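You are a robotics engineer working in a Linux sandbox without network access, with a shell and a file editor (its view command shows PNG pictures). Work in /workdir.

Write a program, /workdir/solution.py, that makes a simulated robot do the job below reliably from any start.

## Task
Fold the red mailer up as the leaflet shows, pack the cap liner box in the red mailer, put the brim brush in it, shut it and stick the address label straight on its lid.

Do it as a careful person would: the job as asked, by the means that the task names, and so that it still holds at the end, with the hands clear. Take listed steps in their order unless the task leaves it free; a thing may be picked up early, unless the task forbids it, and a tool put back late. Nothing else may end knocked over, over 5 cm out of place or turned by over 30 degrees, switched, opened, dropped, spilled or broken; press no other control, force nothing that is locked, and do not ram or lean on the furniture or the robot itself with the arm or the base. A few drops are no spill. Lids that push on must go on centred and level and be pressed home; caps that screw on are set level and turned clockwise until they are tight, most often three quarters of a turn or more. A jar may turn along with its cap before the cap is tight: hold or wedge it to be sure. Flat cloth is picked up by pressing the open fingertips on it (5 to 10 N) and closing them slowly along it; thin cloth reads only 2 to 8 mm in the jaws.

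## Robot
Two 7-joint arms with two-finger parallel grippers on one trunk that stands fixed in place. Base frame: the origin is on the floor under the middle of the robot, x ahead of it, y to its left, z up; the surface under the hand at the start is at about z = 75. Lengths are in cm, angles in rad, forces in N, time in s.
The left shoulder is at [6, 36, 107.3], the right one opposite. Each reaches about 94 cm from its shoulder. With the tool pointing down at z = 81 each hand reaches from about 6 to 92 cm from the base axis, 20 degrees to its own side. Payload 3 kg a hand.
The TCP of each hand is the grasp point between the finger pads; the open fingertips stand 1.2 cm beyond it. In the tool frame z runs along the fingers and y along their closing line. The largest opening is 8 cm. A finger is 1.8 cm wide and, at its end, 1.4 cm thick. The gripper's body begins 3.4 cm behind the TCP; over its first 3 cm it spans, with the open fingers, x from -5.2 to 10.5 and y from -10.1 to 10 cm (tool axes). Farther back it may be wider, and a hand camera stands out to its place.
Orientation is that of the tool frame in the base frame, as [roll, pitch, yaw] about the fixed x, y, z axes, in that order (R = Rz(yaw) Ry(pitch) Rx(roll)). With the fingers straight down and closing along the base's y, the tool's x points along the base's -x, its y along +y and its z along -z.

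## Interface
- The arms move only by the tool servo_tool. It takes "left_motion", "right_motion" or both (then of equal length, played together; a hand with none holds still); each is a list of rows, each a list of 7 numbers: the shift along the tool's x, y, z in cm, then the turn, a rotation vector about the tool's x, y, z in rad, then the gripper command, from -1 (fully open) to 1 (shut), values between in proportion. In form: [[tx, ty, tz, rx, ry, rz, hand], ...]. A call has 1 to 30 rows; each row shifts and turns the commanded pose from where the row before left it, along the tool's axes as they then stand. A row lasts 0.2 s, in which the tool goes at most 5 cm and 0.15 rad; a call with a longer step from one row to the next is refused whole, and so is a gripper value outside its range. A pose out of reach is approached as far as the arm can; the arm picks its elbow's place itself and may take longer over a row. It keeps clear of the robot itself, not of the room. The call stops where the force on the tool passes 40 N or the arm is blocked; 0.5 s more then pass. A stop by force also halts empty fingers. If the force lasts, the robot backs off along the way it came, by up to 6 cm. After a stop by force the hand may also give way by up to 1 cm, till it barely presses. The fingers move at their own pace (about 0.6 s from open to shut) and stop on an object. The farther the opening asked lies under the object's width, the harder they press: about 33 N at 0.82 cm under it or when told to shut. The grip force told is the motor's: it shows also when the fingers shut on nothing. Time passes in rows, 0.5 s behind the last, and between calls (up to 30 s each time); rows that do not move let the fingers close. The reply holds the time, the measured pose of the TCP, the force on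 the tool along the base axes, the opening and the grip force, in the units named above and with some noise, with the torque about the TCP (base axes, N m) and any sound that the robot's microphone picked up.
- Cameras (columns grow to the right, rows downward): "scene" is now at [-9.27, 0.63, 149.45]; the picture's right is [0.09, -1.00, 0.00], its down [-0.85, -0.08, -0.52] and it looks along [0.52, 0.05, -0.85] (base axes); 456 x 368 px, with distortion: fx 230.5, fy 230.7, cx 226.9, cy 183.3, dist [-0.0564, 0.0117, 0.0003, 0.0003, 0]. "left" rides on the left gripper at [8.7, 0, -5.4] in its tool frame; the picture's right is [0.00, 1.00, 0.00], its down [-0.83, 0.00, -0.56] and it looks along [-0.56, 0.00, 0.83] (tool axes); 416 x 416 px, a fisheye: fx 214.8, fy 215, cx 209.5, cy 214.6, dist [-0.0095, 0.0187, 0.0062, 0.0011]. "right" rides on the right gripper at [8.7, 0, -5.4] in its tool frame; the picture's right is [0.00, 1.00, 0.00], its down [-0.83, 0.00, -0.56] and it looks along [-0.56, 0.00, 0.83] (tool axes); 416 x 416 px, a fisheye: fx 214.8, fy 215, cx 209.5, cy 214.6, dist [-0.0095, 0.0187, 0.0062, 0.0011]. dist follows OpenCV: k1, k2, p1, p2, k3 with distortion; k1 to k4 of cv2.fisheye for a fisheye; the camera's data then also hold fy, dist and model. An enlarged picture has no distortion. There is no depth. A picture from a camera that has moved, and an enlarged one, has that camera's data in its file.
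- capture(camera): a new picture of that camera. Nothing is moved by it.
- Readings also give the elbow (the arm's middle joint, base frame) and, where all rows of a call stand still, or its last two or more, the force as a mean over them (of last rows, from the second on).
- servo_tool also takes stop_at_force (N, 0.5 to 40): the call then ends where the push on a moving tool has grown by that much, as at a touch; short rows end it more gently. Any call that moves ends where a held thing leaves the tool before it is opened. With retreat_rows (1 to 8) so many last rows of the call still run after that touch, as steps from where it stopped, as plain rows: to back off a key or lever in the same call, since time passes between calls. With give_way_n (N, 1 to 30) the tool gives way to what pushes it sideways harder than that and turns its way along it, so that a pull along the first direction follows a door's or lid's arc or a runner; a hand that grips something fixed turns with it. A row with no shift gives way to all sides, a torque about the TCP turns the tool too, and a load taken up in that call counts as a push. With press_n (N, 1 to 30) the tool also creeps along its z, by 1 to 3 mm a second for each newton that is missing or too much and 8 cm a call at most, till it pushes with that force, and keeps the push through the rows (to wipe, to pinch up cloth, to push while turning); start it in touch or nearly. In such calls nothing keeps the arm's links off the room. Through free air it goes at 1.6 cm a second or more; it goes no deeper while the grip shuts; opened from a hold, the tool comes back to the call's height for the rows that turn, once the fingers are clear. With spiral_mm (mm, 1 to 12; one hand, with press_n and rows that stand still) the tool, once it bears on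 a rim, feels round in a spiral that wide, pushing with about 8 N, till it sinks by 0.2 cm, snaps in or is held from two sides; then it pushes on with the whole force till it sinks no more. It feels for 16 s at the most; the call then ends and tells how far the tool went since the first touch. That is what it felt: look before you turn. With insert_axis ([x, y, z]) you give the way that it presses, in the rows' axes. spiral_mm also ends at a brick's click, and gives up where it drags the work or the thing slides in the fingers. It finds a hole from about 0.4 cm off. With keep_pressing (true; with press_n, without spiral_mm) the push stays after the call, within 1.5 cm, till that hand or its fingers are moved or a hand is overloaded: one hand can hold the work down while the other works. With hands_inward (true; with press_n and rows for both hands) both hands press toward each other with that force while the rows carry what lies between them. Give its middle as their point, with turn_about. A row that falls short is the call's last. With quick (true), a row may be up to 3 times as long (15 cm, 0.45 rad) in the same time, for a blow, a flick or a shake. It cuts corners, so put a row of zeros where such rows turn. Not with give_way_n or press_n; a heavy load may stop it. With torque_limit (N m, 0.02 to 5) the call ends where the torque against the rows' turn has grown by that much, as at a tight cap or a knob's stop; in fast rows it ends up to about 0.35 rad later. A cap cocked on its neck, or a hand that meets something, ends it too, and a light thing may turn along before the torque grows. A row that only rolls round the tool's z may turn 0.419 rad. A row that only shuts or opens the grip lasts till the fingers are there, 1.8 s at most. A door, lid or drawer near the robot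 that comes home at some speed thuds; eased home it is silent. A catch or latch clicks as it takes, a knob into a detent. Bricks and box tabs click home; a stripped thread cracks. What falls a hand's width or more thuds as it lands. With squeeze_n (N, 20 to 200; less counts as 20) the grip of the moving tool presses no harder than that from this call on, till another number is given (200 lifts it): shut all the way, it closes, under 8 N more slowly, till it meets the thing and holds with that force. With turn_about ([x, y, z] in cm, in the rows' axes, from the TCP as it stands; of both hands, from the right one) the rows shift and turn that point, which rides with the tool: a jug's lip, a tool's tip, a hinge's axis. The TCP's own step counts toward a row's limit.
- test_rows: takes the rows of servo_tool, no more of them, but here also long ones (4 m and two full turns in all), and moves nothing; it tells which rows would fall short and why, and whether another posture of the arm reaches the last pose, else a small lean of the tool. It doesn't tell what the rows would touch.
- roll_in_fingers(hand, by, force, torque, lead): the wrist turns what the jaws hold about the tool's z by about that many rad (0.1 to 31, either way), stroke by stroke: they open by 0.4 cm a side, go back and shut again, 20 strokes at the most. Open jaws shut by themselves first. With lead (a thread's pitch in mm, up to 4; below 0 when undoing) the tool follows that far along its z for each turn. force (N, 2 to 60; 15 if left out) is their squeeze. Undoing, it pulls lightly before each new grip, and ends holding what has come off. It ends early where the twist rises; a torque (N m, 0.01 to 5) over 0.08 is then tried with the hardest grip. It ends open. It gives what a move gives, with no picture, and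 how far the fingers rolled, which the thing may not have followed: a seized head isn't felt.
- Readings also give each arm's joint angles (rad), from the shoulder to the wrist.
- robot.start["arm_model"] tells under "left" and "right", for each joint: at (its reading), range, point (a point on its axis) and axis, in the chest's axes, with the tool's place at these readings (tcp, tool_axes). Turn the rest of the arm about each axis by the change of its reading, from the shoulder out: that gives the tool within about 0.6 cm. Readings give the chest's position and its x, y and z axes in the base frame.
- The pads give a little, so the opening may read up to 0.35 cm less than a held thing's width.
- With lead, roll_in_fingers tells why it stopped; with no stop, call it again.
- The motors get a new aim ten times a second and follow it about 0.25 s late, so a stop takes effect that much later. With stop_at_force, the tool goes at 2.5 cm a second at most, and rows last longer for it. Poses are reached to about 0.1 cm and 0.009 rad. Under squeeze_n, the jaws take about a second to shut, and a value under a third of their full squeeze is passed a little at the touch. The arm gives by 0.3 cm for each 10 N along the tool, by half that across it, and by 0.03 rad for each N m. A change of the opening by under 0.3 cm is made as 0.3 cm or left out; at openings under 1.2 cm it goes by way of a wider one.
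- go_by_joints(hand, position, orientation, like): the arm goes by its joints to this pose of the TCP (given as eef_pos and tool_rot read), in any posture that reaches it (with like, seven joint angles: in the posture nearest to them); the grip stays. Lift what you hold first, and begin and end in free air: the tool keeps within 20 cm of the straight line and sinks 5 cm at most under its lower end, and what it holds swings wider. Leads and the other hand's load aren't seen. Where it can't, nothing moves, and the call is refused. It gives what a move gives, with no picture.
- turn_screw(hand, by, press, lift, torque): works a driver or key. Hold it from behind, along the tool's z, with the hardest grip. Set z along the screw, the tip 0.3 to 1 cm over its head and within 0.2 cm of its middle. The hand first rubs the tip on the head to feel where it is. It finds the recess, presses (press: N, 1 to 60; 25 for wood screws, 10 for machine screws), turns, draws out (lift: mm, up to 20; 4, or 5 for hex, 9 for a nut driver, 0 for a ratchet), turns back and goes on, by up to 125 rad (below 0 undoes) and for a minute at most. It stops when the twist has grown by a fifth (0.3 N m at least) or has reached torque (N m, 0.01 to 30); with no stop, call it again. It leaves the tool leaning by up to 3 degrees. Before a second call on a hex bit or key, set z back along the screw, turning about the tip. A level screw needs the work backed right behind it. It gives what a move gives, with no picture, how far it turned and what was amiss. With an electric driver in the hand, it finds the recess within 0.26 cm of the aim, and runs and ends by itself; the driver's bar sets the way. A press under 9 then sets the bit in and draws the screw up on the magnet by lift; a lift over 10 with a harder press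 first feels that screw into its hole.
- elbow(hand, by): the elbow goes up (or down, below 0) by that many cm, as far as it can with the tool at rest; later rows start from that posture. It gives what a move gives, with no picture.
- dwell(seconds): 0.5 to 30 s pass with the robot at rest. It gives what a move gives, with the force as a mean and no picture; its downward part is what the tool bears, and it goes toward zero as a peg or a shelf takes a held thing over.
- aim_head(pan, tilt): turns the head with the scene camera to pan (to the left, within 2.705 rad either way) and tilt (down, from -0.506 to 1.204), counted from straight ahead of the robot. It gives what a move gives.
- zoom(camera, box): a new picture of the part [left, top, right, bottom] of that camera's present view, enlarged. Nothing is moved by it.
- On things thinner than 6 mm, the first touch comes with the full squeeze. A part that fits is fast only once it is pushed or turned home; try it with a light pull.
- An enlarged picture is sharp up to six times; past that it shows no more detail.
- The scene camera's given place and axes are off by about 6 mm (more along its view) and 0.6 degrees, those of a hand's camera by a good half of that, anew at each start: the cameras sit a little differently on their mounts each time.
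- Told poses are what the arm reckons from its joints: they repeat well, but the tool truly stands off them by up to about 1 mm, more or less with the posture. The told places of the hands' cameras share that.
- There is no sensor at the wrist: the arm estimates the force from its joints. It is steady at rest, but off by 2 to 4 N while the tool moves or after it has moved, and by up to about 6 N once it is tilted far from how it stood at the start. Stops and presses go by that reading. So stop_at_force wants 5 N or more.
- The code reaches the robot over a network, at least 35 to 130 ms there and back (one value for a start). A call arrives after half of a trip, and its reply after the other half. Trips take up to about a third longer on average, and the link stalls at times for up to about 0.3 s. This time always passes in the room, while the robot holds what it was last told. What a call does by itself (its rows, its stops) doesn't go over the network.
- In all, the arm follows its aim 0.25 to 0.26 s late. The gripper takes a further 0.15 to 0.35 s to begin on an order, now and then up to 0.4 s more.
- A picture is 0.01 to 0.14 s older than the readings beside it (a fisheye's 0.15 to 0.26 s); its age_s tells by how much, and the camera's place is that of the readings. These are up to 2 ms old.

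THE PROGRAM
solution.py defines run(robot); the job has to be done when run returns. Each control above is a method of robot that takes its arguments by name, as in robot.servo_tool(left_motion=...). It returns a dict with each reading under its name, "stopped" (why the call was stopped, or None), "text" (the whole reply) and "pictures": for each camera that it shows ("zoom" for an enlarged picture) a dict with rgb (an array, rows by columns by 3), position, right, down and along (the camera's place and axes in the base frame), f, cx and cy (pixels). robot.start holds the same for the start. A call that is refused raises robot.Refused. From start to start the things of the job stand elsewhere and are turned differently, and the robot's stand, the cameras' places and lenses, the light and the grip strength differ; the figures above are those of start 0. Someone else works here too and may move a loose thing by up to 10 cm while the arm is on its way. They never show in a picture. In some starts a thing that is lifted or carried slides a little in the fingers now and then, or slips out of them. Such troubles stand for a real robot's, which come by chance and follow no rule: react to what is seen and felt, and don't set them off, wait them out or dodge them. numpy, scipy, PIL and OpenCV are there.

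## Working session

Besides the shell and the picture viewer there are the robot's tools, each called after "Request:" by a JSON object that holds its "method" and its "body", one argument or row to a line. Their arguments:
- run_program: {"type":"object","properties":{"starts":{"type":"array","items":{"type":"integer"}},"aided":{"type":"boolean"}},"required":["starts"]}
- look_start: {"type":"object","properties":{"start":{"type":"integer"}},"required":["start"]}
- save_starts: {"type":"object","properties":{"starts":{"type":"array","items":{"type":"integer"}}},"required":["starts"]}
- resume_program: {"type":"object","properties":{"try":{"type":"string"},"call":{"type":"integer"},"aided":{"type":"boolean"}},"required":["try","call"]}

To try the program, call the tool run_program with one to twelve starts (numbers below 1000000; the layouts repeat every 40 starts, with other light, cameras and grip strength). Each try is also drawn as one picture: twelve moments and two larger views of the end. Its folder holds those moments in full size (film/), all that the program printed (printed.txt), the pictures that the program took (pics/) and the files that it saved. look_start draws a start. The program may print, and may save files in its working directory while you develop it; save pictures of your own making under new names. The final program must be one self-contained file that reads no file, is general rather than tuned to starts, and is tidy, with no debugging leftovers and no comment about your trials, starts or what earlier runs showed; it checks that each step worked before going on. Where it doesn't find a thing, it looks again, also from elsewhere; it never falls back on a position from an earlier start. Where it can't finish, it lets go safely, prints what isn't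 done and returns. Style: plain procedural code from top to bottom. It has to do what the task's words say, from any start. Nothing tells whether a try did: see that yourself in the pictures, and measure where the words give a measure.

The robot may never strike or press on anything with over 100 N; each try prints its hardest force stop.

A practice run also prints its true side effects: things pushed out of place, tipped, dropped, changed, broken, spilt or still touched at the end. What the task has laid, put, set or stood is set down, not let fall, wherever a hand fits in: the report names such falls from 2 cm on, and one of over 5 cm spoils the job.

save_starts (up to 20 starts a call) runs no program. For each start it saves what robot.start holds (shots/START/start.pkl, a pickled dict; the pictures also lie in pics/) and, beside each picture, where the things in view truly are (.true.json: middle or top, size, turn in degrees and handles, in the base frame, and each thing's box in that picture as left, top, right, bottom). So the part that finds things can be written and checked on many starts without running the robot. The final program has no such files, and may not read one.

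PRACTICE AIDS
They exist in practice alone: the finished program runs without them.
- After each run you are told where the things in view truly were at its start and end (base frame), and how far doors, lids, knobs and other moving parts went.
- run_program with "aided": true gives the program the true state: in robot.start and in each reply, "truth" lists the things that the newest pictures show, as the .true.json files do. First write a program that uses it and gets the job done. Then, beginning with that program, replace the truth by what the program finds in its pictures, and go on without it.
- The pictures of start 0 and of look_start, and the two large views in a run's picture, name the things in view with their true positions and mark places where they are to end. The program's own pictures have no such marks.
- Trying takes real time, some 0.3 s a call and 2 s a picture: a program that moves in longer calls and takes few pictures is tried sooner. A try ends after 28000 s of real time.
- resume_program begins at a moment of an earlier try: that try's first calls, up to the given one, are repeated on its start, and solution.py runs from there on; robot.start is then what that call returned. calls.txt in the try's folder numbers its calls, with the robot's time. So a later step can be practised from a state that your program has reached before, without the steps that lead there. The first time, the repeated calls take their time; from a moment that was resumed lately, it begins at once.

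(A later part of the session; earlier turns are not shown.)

Request:
{"method": "run_program", "body": {
  "starts": [247,249,250,251,252,253,254,255,256,257,258,259]
}}

```text
start 247: the program ran to its end; ended at 769 s after 474 calls; force stops 0; side effects: none; picture: runs/119_start247/film.png
truly, at the start (base frame, cm): red mailer middle [67.1, 25.5, 75.1], turned 54.0 degrees; cap liner box middle [67.4, -8.7, 76.6], turned -82.0 degrees; red mailer inside top [66.7, 25.7, 75.3], turned 54.0 degrees; brim brush middle [60.0, -9.7, 76.7], turned -82.0 degrees; address label middle [78.3, -7.2, 83.3], turned -82.0 degrees; red mailer left lid wing middle [48.8, 27.1, 75.1], turned to 0.0 degrees (shut 90.0, open 0.0); red mailer left back ear middle [54.8, 21.9, 75.1], turned to 0.0 degrees (shut 90.0, open 0.0); red mailer lid middle [54.3, 34.8, 75.1], turned to -0.0 degrees (shut 90.0, open 0.0); red mailer back wall middle [60.6, 30.2, 75.1], turned to -0.0 degrees (shut 90.0, open 0.0); red mailer tuck flap middle [48.3, 39.1, 75.1], turned to -0.0 degrees (shut 90.0, open 0.0); parcel board middle [72.8, -7.9, 75.4], turned -82.0 degrees; red mailer left outer wall middle [60.3, 16.3, 75.1], turned to -0.0 degrees (shut 90.0, open 0.0); red mailer left wall top middle [58.4, 13.5, 75.1], turned to -0.0 degrees (shut 90.0, open 0.0); red mailer right lid wing middle [59.9, 42.4, 75.1], turned to 0.0 degrees (shut 90.0, open 0.0); red mailer left inner wall middle [56.4, 10.9, 75.1], turned to -0.0 degrees (shut 90.0, open 0.0); red mailer right back ear middle [66.7, 38.3, 75.1], turned to 0.0 degrees (shut 90.0, open 0.0)
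truly, at the end (base frame, cm): address label middle [57.7, 23.0, 81.2], turned -89.0 degrees; red mailer left wall top middle [57.3, 33.6, 81.3], turned to 90.1 degrees (shut 90.0, open 0.0); red mailer right wall top middle [57.4, 17.5, 81.2], turned to 94.8 degrees (shut 90.0, open 0.0); red mailer right front ear middle [54.6, 17.5, 78.1], turned to 89.4 degrees (shut 90.0, open 0.0); red mailer left outer wall middle [57.3, 33.9, 78.2], turned to 89.5 degrees (shut 90.0, open 0.0); red mailer right outer wall middle [57.4, 17.2, 78.2], turned to 89.6 degrees (shut 90.0, open 0.0); red mailer left lid wing middle [57.4, 32.7, 78.8], turned to 92.3 degrees (shut 90.0, open 0.0); red mailer right lid wing middle [57.6, 18.4, 78.8], turned to 92.0 degrees (shut 90.0, open 0.0); red mailer left inner wall middle [57.3, 33.2, 78.3], turned to 89.3 degrees (shut 90.0, open 0.0); red mailer right inner wall middle [57.4, 17.9, 78.2], turned to 84.5 degrees (shut 90.0, open 0.0); red mailer lid middle [57.4, 25.6, 81.0], turned to 91.5 degrees (shut 90.0, open 0.0); red mailer front wall middle [52.4, 25.5, 78.2], turned to 89.3 degrees (shut 90.0, open 0.0); red mailer tuck flap middle [52.7, 25.5, 78.1], turned to 88.1 degrees (shut 90.0, open 0.0); red mailer back wall middle [62.2, 25.6, 78.2], turned to 91.1 degrees (shut 90.0, open 0.0); parcel board middle [73.1, -7.8, 75.4], turned -82.0 degrees; label feeder middle [82.6, -6.5, 79.5], turned -82.0 degrees
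truly, parts that move: red mailer left lid wing turns from 90 (shut) to 0 (open) degrees: 0 at the start, -1.3 to 159.4 on the way, 92.3 at the end; red mailer left back ear turns from 90 (shut) to 0 (open) degrees: 0 at the start, -37.6 to 148.6 on the way, 89.4 at the end; red mailer lid turns from 90 (shut) to 0 (open) degrees: -0 at the start, -74.9 to 91.5 on the way, 91.5 at the end; red mailer back wall turns from 90 (shut) to 0 (open) degrees: -0 at the start, -1.2 to 151.4 on the way, 91.1 at the end; red mailer tuck flap turns from 90 (shut) to 0 (open) degrees: -0 at the start, -2.1 to 117.8 on the way, 88.1 at the end; red mailer left outer wall turns from 90 (shut) to 0 (open) degrees: -0 at the start, -1.4 to 90.4 on the way, 89.5 at the end; red mailer left wall top turns from 90 (shut) to 0 (open) degrees: -0 at the start, -0.7 to 97.3 on the way, 90.1 at the end; red mailer right lid wing turns from 90 (shut) to 0 (open) degrees: 0 at the start, 0 to 158.4 on the way, 92 at the end
The mailer is folded, packed, shut and labelled.

start 249: the program ran to its end; ended at 718 s after 438 calls; force stops 0; side effects: none; picture: runs/119_start249/film.png
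truly, at the start (base frame, cm): red mailer middle [62.3, 19.3, 75.1], turned -52.0 degrees; cap liner box middle [64.1, -9.1, 76.6], turned -91.0 degrees; red mailer inside top [62.6, 19.5, 75.3], turned -52.0 degrees; brim brush middle [56.6, -9.0, 76.7], turned -91.0 degrees; address label middle [75.2, -9.3, 83.3], turned -91.0 degrees; red mailer left outer wall middle [55.2, 28.2, 75.1], turned to -0.0 degrees (shut 90.0, open 0.0); red mailer left back ear middle [62.1, 32.1, 75.1], turned to 0.0 degrees (shut 90.0, open 0.0); red mailer left wall top middle [53.1, 30.9, 75.1], turned to -0.0 degrees (shut 90.0, open 0.0); parcel board middle [69.6, -9.2, 75.4], turned -91.0 degrees; red mailer left inner wall middle [51.1, 33.5, 75.1], turned to -0.0 degrees (shut 90.0, open 0.0); red mailer left front ear middle [49.9, 22.4, 75.1], turned to -0.0 degrees (shut 90.0, open 0.0); red mailer back wall middle [68.6, 24.2, 75.1], turned to -0.0 degrees (shut 90.0, open 0.0); red mailer left lid wing middle [68.8, 36.4, 75.1], turned to 0.0 degrees (shut 90.0, open 0.0); red mailer front wall middle [56.1, 14.4, 75.1], turned to 0.0 degrees (shut 90.0, open 0.0); label feeder middle [79.2, -9.4, 79.5], turned -91.0 degrees; red mailer lid middle [74.7, 29.1, 75.1], turned to -0.0 degrees (shut 90.0, open 0.0)
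truly, at the end (base frame, cm): address label middle [53.0, 22.8, 81.2], turned -90.0 degrees; red mailer right wall top middle [52.9, 17.2, 81.2], turned to 94.8 degrees (shut 90.0, open 0.0); red mailer left wall top middle [53.0, 33.3, 81.3], turned to 90.3 degrees (shut 90.0, open 0.0); red mailer right front ear middle [50.1, 17.3, 78.1], turned to 89.4 degrees (shut 90.0, open 0.0); red mailer right outer wall middle [52.9, 16.9, 78.2], turned to 89.6 degrees (shut 90.0, open 0.0); red mailer left outer wall middle [53.0, 33.6, 78.2], turned to 89.5 degrees (shut 90.0, open 0.0); red mailer right lid wing middle [53.0, 18.2, 78.8], turned to 92.5 degrees (shut 90.0, open 0.0); red mailer right inner wall middle [52.9, 17.6, 78.2], turned to 84.5 degrees (shut 90.0, open 0.0); red mailer left inner wall middle [53.0, 32.9, 78.3], turned to 89.0 degrees (shut 90.0, open 0.0); red mailer lid middle [53.0, 25.3, 81.0], turned to 91.5 degrees (shut 90.0, open 0.0); red mailer front wall middle [48.0, 25.3, 78.2], turned to 89.2 degrees (shut 90.0, open 0.0); red mailer tuck flap middle [48.3, 25.3, 78.1], turned to 88.1 degrees (shut 90.0, open 0.0); red mailer back wall middle [57.8, 25.2, 78.2], turned to 91.2 degrees (shut 90.0, open 0.0); parcel board middle [69.5, -9.2, 75.4], turned -91.0 degrees; label feeder middle [79.1, -9.4, 79.5], turned -91.0 degrees; box lid middle [81.3, 65.8, 85.0], turned -88.0 degrees
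truly, parts that move: red mailer left outer wall turns from 90 (shut) to 0 (open) degrees: -0 at the start, -0.2 to 90.4 on the way, 89.5 at the end; red mailer left back ear turns from 90 (shut) to 0 (open) degrees: 0 at the start, -40.4 to 146.7 on the way, 89.4 at the end; red mailer left wall top turns from 90 (shut) to 0 (open) degrees: -0 at the start, -0 to 96.7 on the way, 90.3 at the end; red mailer left inner wall turns from 90 (shut) to 0 (open) degrees: -0 at the start, -0 to 111.1 on the way, 89 at the end; red mailer left front ear turns from 90 (shut) to 0 (open) degrees: -0 at the start, -24.1 to 152.8 on the way, 89.4 at the end; red mailer back wall turns from 90 (shut) to 0 (open) degrees: -0 at the start, -0.5 to 152.2 on the way, 91.2 at the end; red mailer left lid wing turns from 90 (shut) to 0 (open) degrees: 0 at the start, -0.7 to 157.2 on the way, 91.1 at the end; red mailer front wall turns from 90 (shut) to 0 (open) degrees: 0 at the start, 0 to 147 on the way, 89.2 at the end
The mailer is folded, packed, shut and labelled.

start 250: the program ran to its end; ended at 776 s after 489 calls; force stops 1, the hardest at 40 N; side effects: none; picture: runs/119_start250/film.png
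truly, at the start (base frame, cm): red mailer middle [56.0, 16.1, 75.1], turned -65.0 degrees; cap liner box middle [63.4, -18.9, 76.6], turned -85.0 degrees; red mailer inside top [56.4, 16.3, 75.3], turned -65.0 degrees; brim brush middle [55.9, -19.6, 76.7], turned -85.0 degrees; address label middle [74.4, -17.8, 83.3], turned -85.0 degrees; red mailer left back ear middle [58.8, 28.6, 75.1], turned to 0.0 degrees (shut 90.0, open 0.0); red mailer back wall middle [63.2, 19.5, 75.1], turned to -0.0 degrees (shut 90.0, open 0.0); red mailer left lid wing middle [66.3, 31.3, 75.1], turned to 0.0 degrees (shut 90.0, open 0.0); red mailer lid middle [70.3, 22.7, 75.1], turned to -0.0 degrees (shut 90.0, open 0.0); red mailer left outer wall middle [51.2, 26.5, 75.1], turned to -0.0 degrees (shut 90.0, open 0.0); red mailer left wall top middle [49.8, 29.6, 75.1], turned to -0.0 degrees (shut 90.0, open 0.0); red mailer tuck flap middle [77.0, 25.8, 75.1], turned to -0.0 degrees (shut 90.0, open 0.0); red mailer left inner wall middle [48.4, 32.6, 75.1], turned to -0.0 degrees (shut 90.0, open 0.0); red mailer right back ear middle [67.3, 10.2, 75.1], turned to 0.0 degrees (shut 90.0, open 0.0); red mailer right lid wing middle [74.2, 14.2, 75.1], turned to 0.0 degrees (shut 90.0, open 0.0); label feeder middle [78.4, -17.4, 79.5], turned -85.0 degrees
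truly, at the end (base frame, cm): address label middle [52.0, 13.6, 81.2], turned -92.0 degrees; red mailer left wall top middle [51.9, 24.2, 81.3], turned to 87.9 degrees (shut 90.0, open 0.0); parcel board middle [68.7, -18.3, 75.4], turned -85.0 degrees; red mailer left outer wall middle [51.9, 24.5, 78.2], turned to 89.5 degrees (shut 90.0, open 0.0); red mailer left inner wall middle [51.9, 23.8, 78.3], turned to 91.4 degrees (shut 90.0, open 0.0); label feeder middle [78.2, -17.4, 79.5], turned -85.0 degrees; cap brush middle [75.9, -37.8, 76.6], turned -62.0 degrees; box lid middle [81.3, 55.8, 85.0], turned -88.0 degrees; red mailer lid middle [51.7, 16.1, 81.0], turned to 91.5 degrees (shut 90.0, open 0.0); red mailer front wall middle [46.7, 16.3, 78.2], turned to 89.3 degrees (shut 90.0, open 0.0); red mailer tuck flap middle [47.0, 16.3, 78.1], turned to 88.1 degrees (shut 90.0, open 0.0); baseball cap middle [84.4, 55.4, 82.4], its own corners [[71.5, 63.4, 78.8], [71.5, 49.1, 77.7], [92.3, 48.0, 81.0], [92.0, 61.6, 83.2]], 71% lying open
truly, parts that move: red mailer left back ear turns from 90 (shut) to 0 (open) degrees: 0 at the start, -40.2 to 148.7 on the way, 89.4 at the end; red mailer back wall turns from 90 (shut) to 0 (open) degrees: -0 at the start, -0 to 152.1 on the way, 91.1 at the end; red mailer left lid wing turns from 90 (shut) to 0 (open) degrees: 0 at the start, -0.1 to 157.1 on the way, 91.1 at the end; red mailer lid turns from 90 (shut) to 0 (open) degrees: -0 at the start, -75.6 to 91.5 on the way, 91.5 at the end; red mailer left outer wall turns from 90 (shut) to 0 (open) degrees: -0 at the start, -0 to 90.4 on the way, 89.5 at the end; red mailer left wall top turns from 90 (shut) to 0 (open) degrees: -0 at the start, -0 to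 96.5 on the way, 87.9 at the end; red mailer tuck flap turns from 90 (shut) to 0 (open) degrees: -0 at the start, -2.3 to 116.9 on the way, 88.1 at the end; red mailer left inner wall turns from 90 (shut) to 0 (open) degrees: -0 at the start, -0 to 107.8 on the way, 91.4 at the end
Stopped: the label has gone on askew. Not done: stick the label on.

start 251: the program ran to its end; ended at 780 s after 486 calls; force stops 0; side effects: none; picture: runs/119_start251/film.png
truly, at the start (base frame, cm): red mailer middle [62.9, 29.5, 75.1], turned -119.0 degrees; cap liner box middle [68.7, -4.0, 76.6], turned -85.0 degrees; red mailer inside top [63.3, 29.3, 75.3], turned -119.0 degrees; brim brush middle [61.3, -4.7, 76.7], turned -85.0 degrees; address label middle [79.7, -3.1, 83.3], turned -85.0 degrees; parcel board middle [74.2, -3.5, 75.4], turned -85.0 degrees; label feeder middle [83.8, -2.7, 79.5], turned -85.0 degrees; cap brush middle [80.9, -27.8, 76.6], turned -62.0 degrees; red mailer front wall middle [56.0, 33.3, 75.1], turned to 0.0 degrees (shut 90.0, open 0.0); red mailer right front ear middle [51.2, 24.3, 75.1], turned to -0.0 degrees (shut 90.0, open 0.0); red mailer left front ear middle [61.0, 42.1, 75.1], turned to -0.0 degrees (shut 90.0, open 0.0); red mailer right outer wall middle [57.4, 19.5, 75.1], turned to -0.0 degrees (shut 90.0, open 0.0); red mailer right wall top middle [55.8, 16.5, 75.1], turned to -0.0 degrees (shut 90.0, open 0.0); red mailer left outer wall middle [68.4, 39.5, 75.1], turned to -0.0 degrees (shut 90.0, open 0.0); red mailer right inner wall middle [54.2, 13.6, 75.1], turned to -0.0 degrees (shut 90.0, open 0.0); red mailer left wall top middle [70.0, 42.4, 75.1], turned to -0.0 degrees (shut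 90.0, open 0.0)
truly, at the end (base frame, cm): address label middle [57.2, 27.7, 81.2], turned -89.0 degrees; red mailer left wall top middle [56.9, 38.4, 81.3], turned to 89.5 degrees (shut 90.0, open 0.0); red mailer right wall top middle [57.1, 22.3, 81.2], turned to 94.5 degrees (shut 90.0, open 0.0); red mailer left outer wall middle [56.9, 38.7, 78.2], turned to 89.5 degrees (shut 90.0, open 0.0); red mailer right outer wall middle [57.1, 22.0, 78.2], turned to 89.6 degrees (shut 90.0, open 0.0); red mailer left inner wall middle [56.9, 38.0, 78.3], turned to 89.8 degrees (shut 90.0, open 0.0); red mailer right lid wing middle [57.3, 23.2, 78.8], turned to 91.1 degrees (shut 90.0, open 0.0); red mailer right inner wall middle [57.1, 22.7, 78.2], turned to 84.8 degrees (shut 90.0, open 0.0); red mailer lid middle [57.0, 30.3, 81.0], turned to 91.5 degrees (shut 90.0, open 0.0); red mailer front wall middle [52.1, 30.3, 78.2], turned to 89.2 degrees (shut 90.0, open 0.0); red mailer tuck flap middle [52.4, 30.3, 78.1], turned to 88.1 degrees (shut 90.0, open 0.0); red mailer back wall middle [61.9, 30.4, 78.2], turned to 91.2 degrees (shut 90.0, open 0.0); parcel board middle [74.3, -3.5, 75.4], turned -85.0 degrees; label feeder middle [83.9, -2.7, 79.5], turned -85.0 degrees; box lid middle [86.3, 65.8, 85.0], turned -88.0 degrees; baseball cap middle [87.2, 66.4, 79.9], its own corners [[72.3, 72.9, 76.5], [73.3, 58.0, 76.3], [94.3, 58.8, 76.5], [100.0, 75.7, 81.2]], 68% lying open
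truly, parts that move: red mailer front wall turns from 90 (shut) to 0 (open) degrees: 0 at the start, 0 to 146.5 on the way, 89.2 at the end; red mailer right front ear turns from 90 (shut) to 0 (open) degrees: -0 at the start, -22.7 to 152.8 on the way, 89.4 at the end; red mailer left front ear turns from 90 (shut) to 0 (open) degrees: -0 at the start, -22.7 to 151.6 on the way, 89.4 at the end; red mailer right outer wall turns from 90 (shut) to 0 (open) degrees: -0 at the start, -0.6 to 90.4 on the way, 89.6 at the end; red mailer right wall top turns from 90 (shut) to 0 (open) degrees: -0 at the start, -0.3 to 98.7 on the way, 94.5 at the end; red mailer left outer wall turns from 90 (shut) to 0 (open) degrees: -0 at the start, -0 to 90.4 on the way, 89.5 at the end; red mailer right inner wall turns from 90 (shut) to 0 (open) degrees: -0 at the start, -0 to 108.9 on the way, 84.8 at the end; red mailer left wall top turns from 90 (shut) to 0 (open) degrees: -0 at the start, -0 to 97.6 on the way, 89.5 at the end
Setback in trying to put the brim brush in: the brush has slipped out.
The mailer is folded, packed, shut and labelled.

start 252: the program ran to its end; ended at 716 s after 466 calls; force stops 0; side effects: none; picture: runs/119_start252/film.png
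truly, at the start (base frame, cm): red mailer middle [54.5, 14.4, 75.1], turned -91.0 degrees; cap liner box middle [55.7, -20.3, 76.6], turned -74.0 degrees; red mailer inside top [54.9, 14.4, 75.3], turned -91.0 degrees; brim brush middle [48.5, -22.3, 76.7], turned -74.0 degrees; address label middle [66.3, -17.4, 83.3], turned -74.0 degrees; red mailer back wall middle [62.5, 14.2, 75.1], turned to -0.0 degrees (shut 90.0, open 0.0); red mailer left outer wall middle [54.8, 25.8, 75.1], turned to -0.0 degrees (shut 90.0, open 0.0); red mailer left back ear middle [62.5, 24.4, 75.1], turned to 0.0 degrees (shut 90.0, open 0.0); red mailer front wall middle [46.6, 14.6, 75.1], turned to 0.0 degrees (shut 90.0, open 0.0); red mailer left wall top middle [54.8, 29.2, 75.1], turned to -0.0 degrees (shut 90.0, open 0.0); red mailer left front ear middle [46.9, 24.7, 75.1], turned to -0.0 degrees (shut 90.0, open 0.0); red mailer lid middle [70.3, 14.1, 75.1], turned to -0.0 degrees (shut 90.0, open 0.0); red mailer left lid wing middle [70.4, 23.5, 75.1], turned to 0.0 degrees (shut 90.0, open 0.0); red mailer right back ear middle [62.1, 4.1, 75.1], turned to 0.0 degrees (shut 90.0, open 0.0); red mailer left inner wall middle [54.9, 32.5, 75.1], turned to -0.0 degrees (shut 90.0, open 0.0); red mailer right outer wall middle [54.3, 3.0, 75.1], turned to -0.0 degrees (shut 90.0, open 0.0)
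truly, at the end (base frame, cm): address label middle [51.5, 12.6, 81.2], turned -90.0 degrees; red mailer left wall top middle [51.3, 23.3, 81.3], turned to 89.6 degrees (shut 90.0, open 0.0); red mailer right wall top middle [51.4, 7.3, 81.2], turned to 94.8 degrees (shut 90.0, open 0.0); red mailer right front ear middle [48.5, 7.3, 78.1], turned to 89.4 degrees (shut 90.0, open 0.0); red mailer left outer wall middle [51.3, 23.7, 78.2], turned to 89.5 degrees (shut 90.0, open 0.0); red mailer right outer wall middle [51.4, 6.9, 78.2], turned to 89.6 degrees (shut 90.0, open 0.0); red mailer right lid wing middle [51.5, 8.1, 78.8], turned to 90.5 degrees (shut 90.0, open 0.0); red mailer left inner wall middle [51.3, 22.9, 78.3], turned to 89.7 degrees (shut 90.0, open 0.0); red mailer right inner wall middle [51.4, 7.7, 78.2], turned to 84.5 degrees (shut 90.0, open 0.0); red mailer lid middle [51.4, 15.3, 81.0], turned to 91.5 degrees (shut 90.0, open 0.0); red mailer front wall middle [46.4, 15.3, 78.2], turned to 89.2 degrees (shut 90.0, open 0.0); red mailer tuck flap middle [46.7, 15.3, 78.1], turned to 88.1 degrees (shut 90.0, open 0.0); red mailer back wall middle [56.2, 15.3, 78.2], turned to 91.2 degrees (shut 90.0, open 0.0); parcel board middle [61.1, -18.7, 75.4], turned -75.0 degrees; label feeder middle [70.3, -16.2, 79.5], turned -75.0 degrees; box lid middle [76.3, 50.8, 85.0], turned -88.0 degrees
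truly, parts that move: red mailer back wall turns from 90 (shut) to 0 (open) degrees: -0 at the start, -0 to 154.8 on the way, 91.2 at the end; red mailer left outer wall turns from 90 (shut) to 0 (open) degrees: -0 at the start, -0 to 90.4 on the way, 89.5 at the end; red mailer left back ear turns from 90 (shut) to 0 (open) degrees: 0 at the start, -49.4 to 150.1 on the way, 89.4 at the end; red mailer front wall turns from 90 (shut) to 0 (open) degrees: 0 at the start, 0 to 146.9 on the way, 89.2 at the end; red mailer left wall top turns from 90 (shut) to 0 (open) degrees: -0 at the start, -0 to 97.8 on the way, 89.6 at the end; red mailer left front ear turns from 90 (shut) to 0 (open) degrees: -0 at the start, -23.8 to 152.1 on the way, 89.4 at the end; red mailer lid turns from 90 (shut) to 0 (open) degrees: -0 at the start, -76.1 to 91.5 on the way, 91.5 at the end; red mailer left lid wing turns from 90 (shut) to 0 (open) degrees: 0 at the start, -0.1 to 158.7 on the way, 92 at the end
The mailer is folded, packed, shut and labelled.

start 253: the program ran to its end; ended at 736 s after 456 calls; force stops 0; side effects: none; picture: runs/119_start253/film.png
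truly, at the start (base frame, cm): red mailer middle [55.5, 21.4, 75.1], turned -93.0 degrees; cap liner box middle [57.3, -14.8, 76.6], turned 179.0 degrees; red mailer inside top [55.9, 21.4, 75.3], turned -93.0 degrees; brim brush middle [57.4, -7.3, 76.7], turned 179.0 degrees; address label middle [57.2, -25.9, 83.3], turned 179.0 degrees; red mailer left outer wall middle [56.1, 32.8, 75.1], turned to -0.0 degrees (shut 90.0, open 0.0); red mailer left front ear middle [48.3, 31.9, 75.1], turned to -0.0 degrees (shut 90.0, open 0.0); red mailer left wall top middle [56.3, 36.1, 75.1], turned to -0.0 degrees (shut 90.0, open 0.0); label feeder middle [57.1, -29.9, 79.5], turned 179.0 degrees; red mailer left back ear middle [63.9, 31.1, 75.1], turned to 0.0 degrees (shut 90.0, open 0.0); red mailer front wall middle [47.6, 21.8, 75.1], turned to 0.0 degrees (shut 90.0, open 0.0); red mailer back wall middle [63.5, 20.9, 75.1], turned to -0.0 degrees (shut 90.0, open 0.0); red mailer left inner wall middle [56.5, 39.4, 75.1], turned to -0.0 degrees (shut 90.0, open 0.0); parcel board middle [57.2, -20.3, 75.4], turned 179.0 degrees; red mailer left lid wing middle [71.7, 29.9, 75.1], turned to 0.0 degrees (shut 90.0, open 0.0); red mailer lid middle [71.2, 20.5, 75.1], turned to -0.0 degrees (shut 90.0, open 0.0)
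truly, at the end (base frame, cm): address label middle [52.3, 19.6, 81.2], turned -89.0 degrees; red mailer left wall top middle [52.0, 30.3, 81.3], turned to 88.5 degrees (shut 90.0, open 0.0); red mailer right wall top middle [52.2, 14.3, 81.2], turned to 94.8 degrees (shut 90.0, open 0.0); red mailer left outer wall middle [52.0, 30.7, 78.2], turned to 89.5 degrees (shut 90.0, open 0.0); red mailer right outer wall middle [52.2, 14.0, 78.2], turned to 89.6 degrees (shut 90.0, open 0.0); red mailer left inner wall middle [52.1, 30.0, 78.3], turned to 90.9 degrees (shut 90.0, open 0.0); red mailer right lid wing middle [52.4, 15.2, 78.8], turned to 91.3 degrees (shut 90.0, open 0.0); red mailer right inner wall middle [52.2, 14.7, 78.2], turned to 84.5 degrees (shut 90.0, open 0.0); red mailer lid middle [52.2, 22.3, 81.0], turned to 91.5 degrees (shut 90.0, open 0.0); red mailer front wall middle [47.2, 22.3, 78.2], turned to 89.2 degrees (shut 90.0, open 0.0); red mailer tuck flap middle [47.5, 22.3, 78.1], turned to 88.1 degrees (shut 90.0, open 0.0); red mailer back wall middle [57.0, 22.4, 78.2], turned to 91.3 degrees (shut 90.0, open 0.0); parcel board middle [57.3, -20.3, 75.4], turned 179.0 degrees; label feeder middle [57.1, -29.9, 79.5], turned 179.0 degrees; box lid middle [81.3, 60.8, 85.0], turned -88.0 degrees; baseball cap middle [82.2, 61.4, 79.9], its own corners [[67.3, 67.9, 76.5], [68.3, 53.0, 76.3], [89.3, 53.8, 76.5], [95.0, 70.7, 81.2]], 68% lying open
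truly, parts that move: red mailer left outer wall turns from 90 (shut) to 0 (open) degrees: -0 at the start, -0 to 90.4 on the way, 89.5 at the end; red mailer left front ear turns from 90 (shut) to 0 (open) degrees: -0 at the start, -22.4 to 154 on the way, 89.4 at the end; red mailer left wall top turns from 90 (shut) to 0 (open) degrees: -0 at the start, -0 to 97.3 on the way, 88.5 at the end; red mailer left back ear turns from 90 (shut) to 0 (open) degrees: 0 at the start, -46.3 to 147.9 on the way, 89.4 at the end; red mailer front wall turns from 90 (shut) to 0 (open) degrees: 0 at the start, 0 to 146.3 on the way, 89.2 at the end; red mailer back wall turns from 90 (shut) to 0 (open) degrees: -0 at the start, -0 to 153.9 on the way, 91.3 at the end; red mailer left inner wall turns from 90 (shut) to 0 (open) degrees: -0 at the start, -0 to 107.4 on the way, 90.9 at the end; red mailer left lid wing turns from 90 (shut) to 0 (open) degrees: 0 at the start, 0 to 157.7 on the way, 91.6 at the end
The mailer is folded, packed, shut and labelled.

start 254: the program ran to its end; ended at 723 s after 457 calls; force stops 0; side effects: none; picture: runs/119_start254/film.png
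truly, at the start (base frame, cm): red mailer middle [56.4, 24.1, 75.1], turned -64.0 degrees; cap liner box middle [61.6, -5.0, 76.6], turned -91.0 degrees; red mailer inside top [56.7, 24.2, 75.3], turned -64.0 degrees; brim brush middle [54.1, -4.8, 76.7], turned -91.0 degrees; address label middle [72.6, -5.3, 83.3], turned -91.0 degrees; label feeder middle [76.7, -5.3, 79.5], turned -91.0 degrees; parcel board middle [67.1, -5.1, 75.4], turned -91.0 degrees; cap brush middle [75.9, -27.8, 76.6], turned -62.0 degrees; red mailer left outer wall middle [51.4, 34.3, 75.1], turned to -0.0 degrees (shut 90.0, open 0.0); red mailer left back ear middle [59.0, 36.6, 75.1], turned to 0.0 degrees (shut 90.0, open 0.0); red mailer back wall middle [63.5, 27.5, 75.1], turned to -0.0 degrees (shut 90.0, open 0.0); red mailer left wall top middle [50.0, 37.4, 75.1], turned to -0.0 degrees (shut 90.0, open 0.0); red mailer left front ear middle [45.0, 29.8, 75.1], turned to -0.0 degrees (shut 90.0, open 0.0); red mailer front wall middle [49.2, 20.6, 75.1], turned to 0.0 degrees (shut 90.0, open 0.0); red mailer right inner wall middle [64.1, 7.7, 75.1], turned to -0.0 degrees (shut 90.0, open 0.0); red mailer left inner wall middle [48.6, 40.4, 75.1], turned to -0.0 degrees (shut 90.0, open 0.0)
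truly, at the end (base frame, cm): address label middle [51.9, 27.3, 81.2], turned -89.0 degrees; red mailer right wall top middle [51.9, 21.9, 81.2], turned to 94.7 degrees (shut 90.0, open 0.0); red mailer left wall top middle [51.6, 38.0, 81.2], turned to 90.6 degrees (shut 90.0, open 0.0); red mailer right outer wall middle [51.9, 21.6, 78.2], turned to 89.6 degrees (shut 90.0, open 0.0); red mailer left outer wall middle [51.6, 38.3, 78.2], turned to 89.5 degrees (shut 90.0, open 0.0); red mailer right lid wing middle [52.0, 22.8, 78.8], turned to 91.9 degrees (shut 90.0, open 0.0); red mailer left inner wall middle [51.6, 37.6, 78.3], turned to 88.8 degrees (shut 90.0, open 0.0); red mailer right inner wall middle [51.9, 22.3, 78.2], turned to 84.6 degrees (shut 90.0, open 0.0); red mailer lid middle [51.8, 30.0, 81.0], turned to 91.5 degrees (shut 90.0, open 0.0); red mailer front wall middle [46.8, 29.9, 78.2], turned to 89.2 degrees (shut 90.0, open 0.0); red mailer tuck flap middle [47.1, 29.9, 78.1], turned to 88.1 degrees (shut 90.0, open 0.0); red mailer back wall middle [56.6, 30.0, 78.2], turned to 91.2 degrees (shut 90.0, open 0.0); parcel board middle [67.1, -5.1, 75.4], turned -91.0 degrees; label feeder middle [76.7, -5.4, 79.5], turned -91.0 degrees; box lid middle [81.3, 65.8, 85.0], turned -88.0 degrees; baseball cap middle [82.2, 66.4, 79.9], its own corners [[67.3, 73.0, 76.5], [68.3, 58.0, 76.3], [89.3, 58.8, 76.5], [95.0, 75.7, 81.2]], 68% lying open
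truly, parts that move: red mailer left outer wall turns from 90 (shut) to 0 (open) degrees: -0 at the start, -0.3 to 90.4 on the way, 89.5 at the end; red mailer left back ear turns from 90 (shut) to 0 (open) degrees: 0 at the start, -40.5 to 149.6 on the way, 89.4 at the end; red mailer back wall turns from 90 (shut) to 0 (open) degrees: -0 at the start, -1.3 to 152.2 on the way, 91.2 at the end; red mailer left wall top turns from 90 (shut) to 0 (open) degrees: -0 at the start, -0 to 96.7 on the way, 90.6 at the end; red mailer left front ear turns from 90 (shut) to 0 (open) degrees: -0 at the start, -24.3 to 150.5 on the way, 89.4 at the end; red mailer front wall turns from 90 (shut) to 0 (open) degrees: 0 at the start, 0 to 147 on the way, 89.2 at the end; red mailer right inner wall turns from 90 (shut) to 0 (open) degrees: -0 at the start, -0 to 109.7 on the way, 84.6 at the end; red mailer left inner wall turns from 90 (shut) to 0 (open) degrees: -0 at the start, -0 to 110 on the way, 88.8 at the end
The mailer is folded, packed, shut and labelled.

start 255: the program ran to its end; ended at 701 s after 440 calls; force stops 0; side effects: none; picture: runs/119_start255/film.png
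truly, at the start (base frame, cm): red mailer middle [62.4, 25.9, 75.1], turned -73.0 degrees; cap liner box middle [66.6, -7.6, 76.6], turned -80.0 degrees; red mailer inside top [62.7, 26.0, 75.3], turned -73.0 degrees; brim brush middle [59.2, -8.9, 76.7], turned -80.0 degrees; address label middle [77.4, -5.6, 83.3], turned -80.0 degrees; parcel board middle [72.0, -6.6, 75.4], turned -80.0 degrees; red mailer front wall middle [54.8, 23.6, 75.1], turned to 0.0 degrees (shut 90.0, open 0.0); red mailer left front ear middle [51.9, 33.3, 75.1], turned to -0.0 degrees (shut 90.0, open 0.0); red mailer left outer wall middle [59.0, 36.8, 75.1], turned to -0.0 degrees (shut 90.0, open 0.0); red mailer left wall top middle [58.0, 40.0, 75.1], turned to -0.0 degrees (shut 90.0, open 0.0); label feeder middle [81.4, -4.8, 79.5], turned -80.0 degrees; red mailer right front ear middle [57.9, 13.9, 75.1], turned to -0.0 degrees (shut 90.0, open 0.0); red mailer back wall middle [70.0, 28.2, 75.1], turned to -0.0 degrees (shut 90.0, open 0.0); red mailer left inner wall middle [57.1, 43.2, 75.1], turned to -0.0 degrees (shut 90.0, open 0.0); red mailer left back ear middle [66.8, 37.9, 75.1], turned to 0.0 degrees (shut 90.0, open 0.0); red mailer right outer wall middle [65.7, 15.0, 75.1], turned to -0.0 degrees (shut 90.0, open 0.0)
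truly, at the end (base frame, cm): address label middle [57.9, 24.9, 81.2], turned -89.0 degrees; red mailer left wall top middle [57.7, 35.6, 81.3], turned to 86.2 degrees (shut 90.0, open 0.0); red mailer right wall top middle [57.6, 19.6, 81.2], turned to 94.8 degrees (shut 90.0, open 0.0); red mailer left outer wall middle [57.7, 36.0, 78.2], turned to 89.6 degrees (shut 90.0, open 0.0); red mailer right outer wall middle [57.6, 19.3, 78.2], turned to 89.6 degrees (shut 90.0, open 0.0); red mailer left inner wall middle [57.7, 35.3, 78.3], turned to 93.2 degrees (shut 90.0, open 0.0); red mailer right lid wing middle [57.8, 20.5, 78.8], turned to 91.4 degrees (shut 90.0, open 0.0); red mailer right inner wall middle [57.6, 20.0, 78.2], turned to 84.5 degrees (shut 90.0, open 0.0); red mailer lid middle [57.7, 27.6, 81.0], turned to 91.5 degrees (shut 90.0, open 0.0); red mailer front wall middle [52.7, 27.6, 78.2], turned to 89.3 degrees (shut 90.0, open 0.0); red mailer tuck flap middle [53.0, 27.6, 78.1], turned to 88.1 degrees (shut 90.0, open 0.0); red mailer back wall middle [62.5, 27.6, 78.2], turned to 91.1 degrees (shut 90.0, open 0.0); parcel board middle [71.9, -6.6, 75.4], turned -80.0 degrees; label feeder middle [81.3, -4.9, 79.5], turned -80.0 degrees; box lid middle [86.3, 60.8, 85.0], turned -88.0 degrees; baseball cap middle [87.2, 61.4, 79.9], its own corners [[72.3, 68.0, 76.5], [73.3, 53.0, 76.3], [94.3, 53.8, 76.5], [100.0, 70.7, 81.2]], 68% lying open
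truly, parts that move: red mailer front wall turns from 90 (shut) to 0 (open) degrees: 0 at the start, 0 to 146.4 on the way, 89.3 at the end; red mailer left front ear turns from 90 (shut) to 0 (open) degrees: -0 at the start, -22.6 to 151.1 on the way, 89.4 at the end; red mailer left outer wall turns from 90 (shut) to 0 (open) degrees: -0 at the start, -0.6 to 90.4 on the way, 89.6 at the end; red mailer left wall top turns from 90 (shut) to 0 (open) degrees: -0 at the start, -0 to 96.8 on the way, 86.2 at the end; red mailer right front ear turns from 90 (shut) to 0 (open) degrees: -0 at the start, -22.6 to 151.8 on the way, 89.4 at the end; red mailer back wall turns from 90 (shut) to 0 (open) degrees: -0 at the start, -1.6 to 151 on the way, 91.1 at the end; red mailer left inner wall turns from 90 (shut) to 0 (open) degrees: -0 at the start, -0 to 111.6 on the way, 93.2 at the end; red mailer left back ear turns from 90 (shut) to 0 (open) degrees: 0 at the start, -36.2 to 148.9 on the way, 89.4 at the end
The mailer is folded, packed, shut and labelled.

start 256: the program ran to its end; ended at 762 s after 470 calls; force stops 0; side effects: none; picture: runs/119_start256/film.png
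truly, at the start (base frame, cm): red mailer middle [61.6, 15.0, 75.1], turned -87.0 degrees; cap liner box middle [59.4, -18.9, 76.6], turned -93.0 degrees; red mailer inside top [62.0, 15.0, 75.3], turned -87.0 degrees; brim brush middle [51.9, -18.5, 76.7], turned -93.0 degrees; address label middle [70.5, -19.5, 83.3], turned -93.0 degrees; label feeder middle [74.5, -19.7, 79.5], turned -93.0 degrees; parcel board middle [64.9, -19.2, 75.4], turned -93.0 degrees; red mailer left front ear middle [53.2, 24.6, 75.1], turned to -0.0 degrees (shut 90.0, open 0.0); red mailer left outer wall middle [60.9, 26.4, 75.1], turned to -0.0 degrees (shut 90.0, open 0.0); red mailer left wall top middle [60.7, 29.7, 75.1], turned to -0.0 degrees (shut 90.0, open 0.0); red mailer left inner wall middle [60.5, 33.0, 75.1], turned to -0.0 degrees (shut 90.0, open 0.0); red mailer front wall middle [53.7, 14.5, 75.1], turned to 0.0 degrees (shut 90.0, open 0.0); cap brush middle [75.9, -37.8, 76.6], turned -62.0 degrees; red mailer left back ear middle [68.8, 25.6, 75.1], turned to 0.0 degrees (shut 90.0, open 0.0); red mailer right inner wall middle [62.7, -3.1, 75.1], turned to -0.0 degrees (shut 90.0, open 0.0); red mailer back wall middle [69.5, 15.5, 75.1], turned to -0.0 degrees (shut 90.0, open 0.0)
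truly, at the end (base frame, cm): address label middle [52.1, 13.6, 81.2], turned -89.0 degrees; red mailer left wall top middle [51.8, 24.3, 81.3], turned to 88.7 degrees (shut 90.0, open 0.0); red mailer right wall top middle [52.0, 8.2, 81.2], turned to 94.4 degrees (shut 90.0, open 0.0); red mailer left outer wall middle [51.8, 24.6, 78.2], turned to 89.5 degrees (shut 90.0, open 0.0); red mailer right front ear middle [49.2, 8.2, 78.1], turned to 89.4 degrees (shut 90.0, open 0.0); red mailer right outer wall middle [52.0, 7.9, 78.2], turned to 89.6 degrees (shut 90.0, open 0.0); red mailer left inner wall middle [51.8, 23.9, 78.3], turned to 90.6 degrees (shut 90.0, open 0.0); red mailer right lid wing middle [52.2, 9.1, 78.8], turned to 91.5 degrees (shut 90.0, open 0.0); red mailer right inner wall middle [52.0, 8.6, 78.2], turned to 84.9 degrees (shut 90.0, open 0.0); red mailer lid middle [51.9, 16.2, 81.0], turned to 91.5 degrees (shut 90.0, open 0.0); red mailer front wall middle [47.0, 16.2, 78.2], turned to 89.3 degrees (shut 90.0, open 0.0); red mailer tuck flap middle [47.3, 16.2, 78.1], turned to 88.1 degrees (shut 90.0, open 0.0); red mailer back wall middle [56.7, 16.3, 78.2], turned to 91.1 degrees (shut 90.0, open 0.0); parcel board middle [65.0, -19.2, 75.4], turned -93.0 degrees; label feeder middle [74.6, -19.7, 79.5], turned -93.0 degrees; box lid middle [81.3, 55.8, 85.0], turned -88.0 degrees
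truly, parts that move: red mailer left front ear turns from 90 (shut) to 0 (open) degrees: -0 at the start, -20.8 to 152 on the way, 89.4 at the end; red mailer left outer wall turns from 90 (shut) to 0 (open) degrees: -0 at the start, -0 to 90.4 on the way, 89.5 at the end; red mailer left wall top turns from 90 (shut) to 0 (open) degrees: -0 at the start, -0 to 97.5 on the way, 88.7 at the end; red mailer left inner wall turns from 90 (shut) to 0 (open) degrees: -0 at the start, -0 to 109.8 on the way, 90.6 at the end; red mailer front wall turns from 90 (shut) to 0 (open) degrees: 0 at the start, 0 to 145.8 on the way, 89.3 at the end; red mailer left back ear turns from 90 (shut) to 0 (open) degrees: 0 at the start, -43.4 to 148.9 on the way, 89.4 at the end; red mailer right inner wall turns from 90 (shut) to 0 (open) degrees: -0 at the start, -0 to 109.2 on the way, 84.9 at the end; red mailer back wall turns from 90 (shut) to 0 (open) degrees: -0 at the start, -0 to 153 on the way, 91.1 at the end
The mailer is folded, packed, shut and labelled.

start 257: the program ran to its end; ended at 715 s after 453 calls; force stops 0; side effects: none; picture: runs/119_start257/film.png
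truly, at the start (base frame, cm): red mailer middle [58.3, 14.5, 75.1], turned -62.0 degrees; cap liner box middle [56.5, -19.8, 76.6], turned -91.0 degrees; red mailer inside top [58.6, 14.6, 75.3], turned -62.0 degrees; brim brush middle [49.0, -19.7, 76.7], turned -91.0 degrees; address label middle [67.5, -20.1, 83.3], turned -91.0 degrees; label feeder middle [71.6, -20.2, 79.5], turned -91.0 degrees; parcel board middle [62.0, -19.9, 75.4], turned -91.0 degrees; cap brush middle [70.9, -42.8, 76.6], turned -62.0 degrees; red mailer left front ear middle [46.6, 19.7, 75.1], turned to -0.0 degrees (shut 90.0, open 0.0); red mailer left outer wall middle [52.9, 24.5, 75.1], turned to -0.0 degrees (shut 90.0, open 0.0); red mailer left wall top middle [51.3, 27.5, 75.1], turned to -0.0 degrees (shut 90.0, open 0.0); red mailer left inner wall middle [49.7, 30.4, 75.1], turned to -0.0 degrees (shut 90.0, open 0.0); red mailer front wall middle [51.3, 10.7, 75.1], turned to 0.0 degrees (shut 90.0, open 0.0); red mailer left back ear middle [60.3, 27.1, 75.1], turned to 0.0 degrees (shut 90.0, open 0.0); red mailer back wall middle [65.3, 18.2, 75.1], turned to -0.0 degrees (shut 90.0, open 0.0); red mailer left lid wing middle [67.7, 30.2, 75.1], turned to 0.0 degrees (shut 90.0, open 0.0)
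truly, at the end (base frame, cm): red mailer middle [51.3, 14.5, 75.1], turned -89.0 degrees; address label middle [51.4, 11.8, 81.2], turned -89.0 degrees; red mailer left wall top middle [51.2, 22.5, 81.3], turned to 87.9 degrees (shut 90.0, open 0.0); red mailer right wall top middle [51.4, 6.5, 81.2], turned to 94.8 degrees (shut 90.0, open 0.0); red mailer right front ear middle [48.6, 6.5, 78.1], turned to 89.4 degrees (shut 90.0, open 0.0); red mailer left outer wall middle [51.2, 22.9, 78.2], turned to 89.5 degrees (shut 90.0, open 0.0); red mailer right outer wall middle [51.4, 6.2, 78.2], turned to 89.6 degrees (shut 90.0, open 0.0); red mailer right lid wing middle [51.6, 7.3, 78.8], turned to 90.8 degrees (shut 90.0, open 0.0); red mailer left lid wing middle [51.3, 21.6, 78.8], turned to 91.7 degrees (shut 90.0, open 0.0); red mailer left inner wall middle [51.2, 22.2, 78.3], turned to 91.4 degrees (shut 90.0, open 0.0); red mailer right inner wall middle [51.4, 6.9, 78.2], turned to 84.5 degrees (shut 90.0, open 0.0); red mailer lid middle [51.3, 14.5, 81.0], turned to 91.5 degrees (shut 90.0, open 0.0); red mailer front wall middle [46.4, 14.4, 78.2], turned to 89.2 degrees (shut 90.0, open 0.0); red mailer tuck flap middle [46.7, 14.4, 78.1], turned to 88.1 degrees (shut 90.0, open 0.0); red mailer back wall middle [56.1, 14.6, 78.2], turned to 91.2 degrees (shut 90.0, open 0.0); parcel board middle [61.9, -19.9, 75.4], turned -91.0 degrees
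truly, parts that move: red mailer left front ear turns from 90 (shut) to 0 (open) degrees: -0 at the start, -27.8 to 149.2 on the way, 89.4 at the end; red mailer left outer wall turns from 90 (shut) to 0 (open) degrees: -0 at the start, -1 to 90.4 on the way, 89.5 at the end; red mailer left wall top turns from 90 (shut) to 0 (open) degrees: -0 at the start, -0 to 98.4 on the way, 87.9 at the end; red mailer left inner wall turns from 90 (shut) to 0 (open) degrees: -0 at the start, -0 to 108.6 on the way, 91.4 at the end; red mailer front wall turns from 90 (shut) to 0 (open) degrees: 0 at the start, 0 to 148.5 on the way, 89.2 at the end; red mailer left back ear turns from 90 (shut) to 0 (open) degrees: 0 at the start, -42.1 to 149.5 on the way, 89.4 at the end; red mailer back wall turns from 90 (shut) to 0 (open) degrees: -0 at the start, -0.1 to 152.6 on the way, 91.2 at the end; red mailer left lid wing turns from 90 (shut) to 0 (open) degrees: 0 at the start, -0.3 to 157.9 on the way, 91.7 at the end
The mailer is folded, packed, shut and labelled.

start 258: the program ran to its end; ended at 737 s after 467 calls; force stops 0; side effects: none; picture: runs/119_start258/film.png
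truly, at the start (base frame, cm): red mailer middle [52.1, 23.6, 75.1], turned -127.0 degrees; cap liner box middle [48.6, -10.2, 76.6], turned -87.0 degrees; red mailer inside top [52.4, 23.4, 75.3], turned -127.0 degrees; brim brush middle [41.1, -10.6, 76.7], turned -87.0 degrees; address label middle [59.7, -9.8, 83.3], turned -87.0 degrees; label feeder middle [63.7, -9.6, 79.5], turned -87.0 degrees; parcel board middle [54.1, -10.0, 75.4], turned -87.0 degrees; red mailer left wall top middle [60.9, 35.5, 75.1], turned to -0.0 degrees (shut 90.0, open 0.0); red mailer left inner wall middle [62.9, 38.1, 75.1], turned to -0.0 degrees (shut 90.0, open 0.0); red mailer left front ear middle [51.9, 36.4, 75.1], turned to -0.0 degrees (shut 90.0, open 0.0); red mailer left outer wall middle [58.9, 32.8, 75.1], turned to -0.0 degrees (shut 90.0, open 0.0); box lid middle [71.3, 60.8, 85.0], turned -88.0 degrees; red mailer left back ear middle [64.4, 27.1, 75.1], turned to 0.0 degrees (shut 90.0, open 0.0); red mailer front wall middle [45.7, 28.4, 75.1], turned to 0.0 degrees (shut 90.0, open 0.0); baseball cap middle [74.4, 60.4, 82.4], its own corners [[61.5, 68.4, 78.8], [61.5, 54.1, 77.7], [82.3, 53.0, 81.0], [82.0, 66.6, 83.2]], 71% lying open; red mailer right lid wing middle [59.0, 6.7, 75.1], turned to 0.0 degrees (shut 90.0, open 0.0)
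truly, at the end (base frame, cm): address label middle [51.1, 21.4, 81.2], turned -89.0 degrees; red mailer left wall top middle [51.0, 32.2, 81.3], turned to 90.3 degrees (shut 90.0, open 0.0); red mailer right wall top middle [51.1, 16.1, 81.2], turned to 94.7 degrees (shut 90.0, open 0.0); red mailer left outer wall middle [51.0, 32.5, 78.2], turned to 89.5 degrees (shut 90.0, open 0.0); red mailer right outer wall middle [51.1, 15.8, 78.2], turned to 89.6 degrees (shut 90.0, open 0.0); red mailer right lid wing middle [51.3, 17.0, 78.8], turned to 91.7 degrees (shut 90.0, open 0.0); red mailer left inner wall middle [51.0, 31.8, 78.3], turned to 89.0 degrees (shut 90.0, open 0.0); red mailer right inner wall middle [51.1, 16.5, 78.2], turned to 84.6 degrees (shut 90.0, open 0.0); red mailer lid middle [51.1, 24.1, 81.0], turned to 91.5 degrees (shut 90.0, open 0.0); red mailer front wall middle [46.1, 24.1, 78.2], turned to 89.2 degrees (shut 90.0, open 0.0); red mailer tuck flap middle [46.4, 24.1, 78.1], turned to 88.1 degrees (shut 90.0, open 0.0); parcel board middle [54.1, -10.0, 75.4], turned -87.0 degrees; red mailer back wall middle [55.9, 24.2, 78.2], turned to 91.2 degrees (shut 90.0, open 0.0); label feeder middle [63.7, -9.6, 79.5], turned -87.0 degrees; box lid middle [71.5, 60.9, 85.0], turned -88.0 degrees; baseball cap middle [72.3, 61.4, 79.9], its own corners [[57.5, 68.0, 76.5], [58.4, 53.1, 76.3], [79.5, 53.8, 76.5], [85.2, 70.7, 81.1]], 68% lying open
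truly, parts that move: red mailer left wall top turns from 90 (shut) to 0 (open) degrees: -0 at the start, -0 to 97.2 on the way, 90.3 at the end; red mailer left inner wall turns from 90 (shut) to 0 (open) degrees: -0 at the start, -0 to 109 on the way, 89 at the end; red mailer left front ear turns from 90 (shut) to 0 (open) degrees: -0 at the start, -21 to 152.3 on the way, 89.4 at the end; red mailer left outer wall turns from 90 (shut) to 0 (open) degrees: -0 at the start, -0 to 90.4 on the way, 89.5 at the end; red mailer left back ear turns from 90 (shut) to 0 (open) degrees: 0 at the start, -49.2 to 146.4 on the way, 89.4 at the end; red mailer front wall turns from 90 (shut) to 0 (open) degrees: 0 at the start, 0 to 145.8 on the way, 89.2 at the end; red mailer right lid wing turns from 90 (shut) to 0 (open) degrees: 0 at the start, 0 to 158 on the way, 91.7 at the end; red mailer right inner wall turns from 90 (shut) to 0 (open) degrees: -0 at the start, -0 to 110.3 on the way, 84.6 at the end
The mailer is folded, packed, shut and labelled.

start 259: the program ran to its end; ended at 721 s after 451 calls; force stops 0; side effects: none; picture: runs/119_start259/film.png
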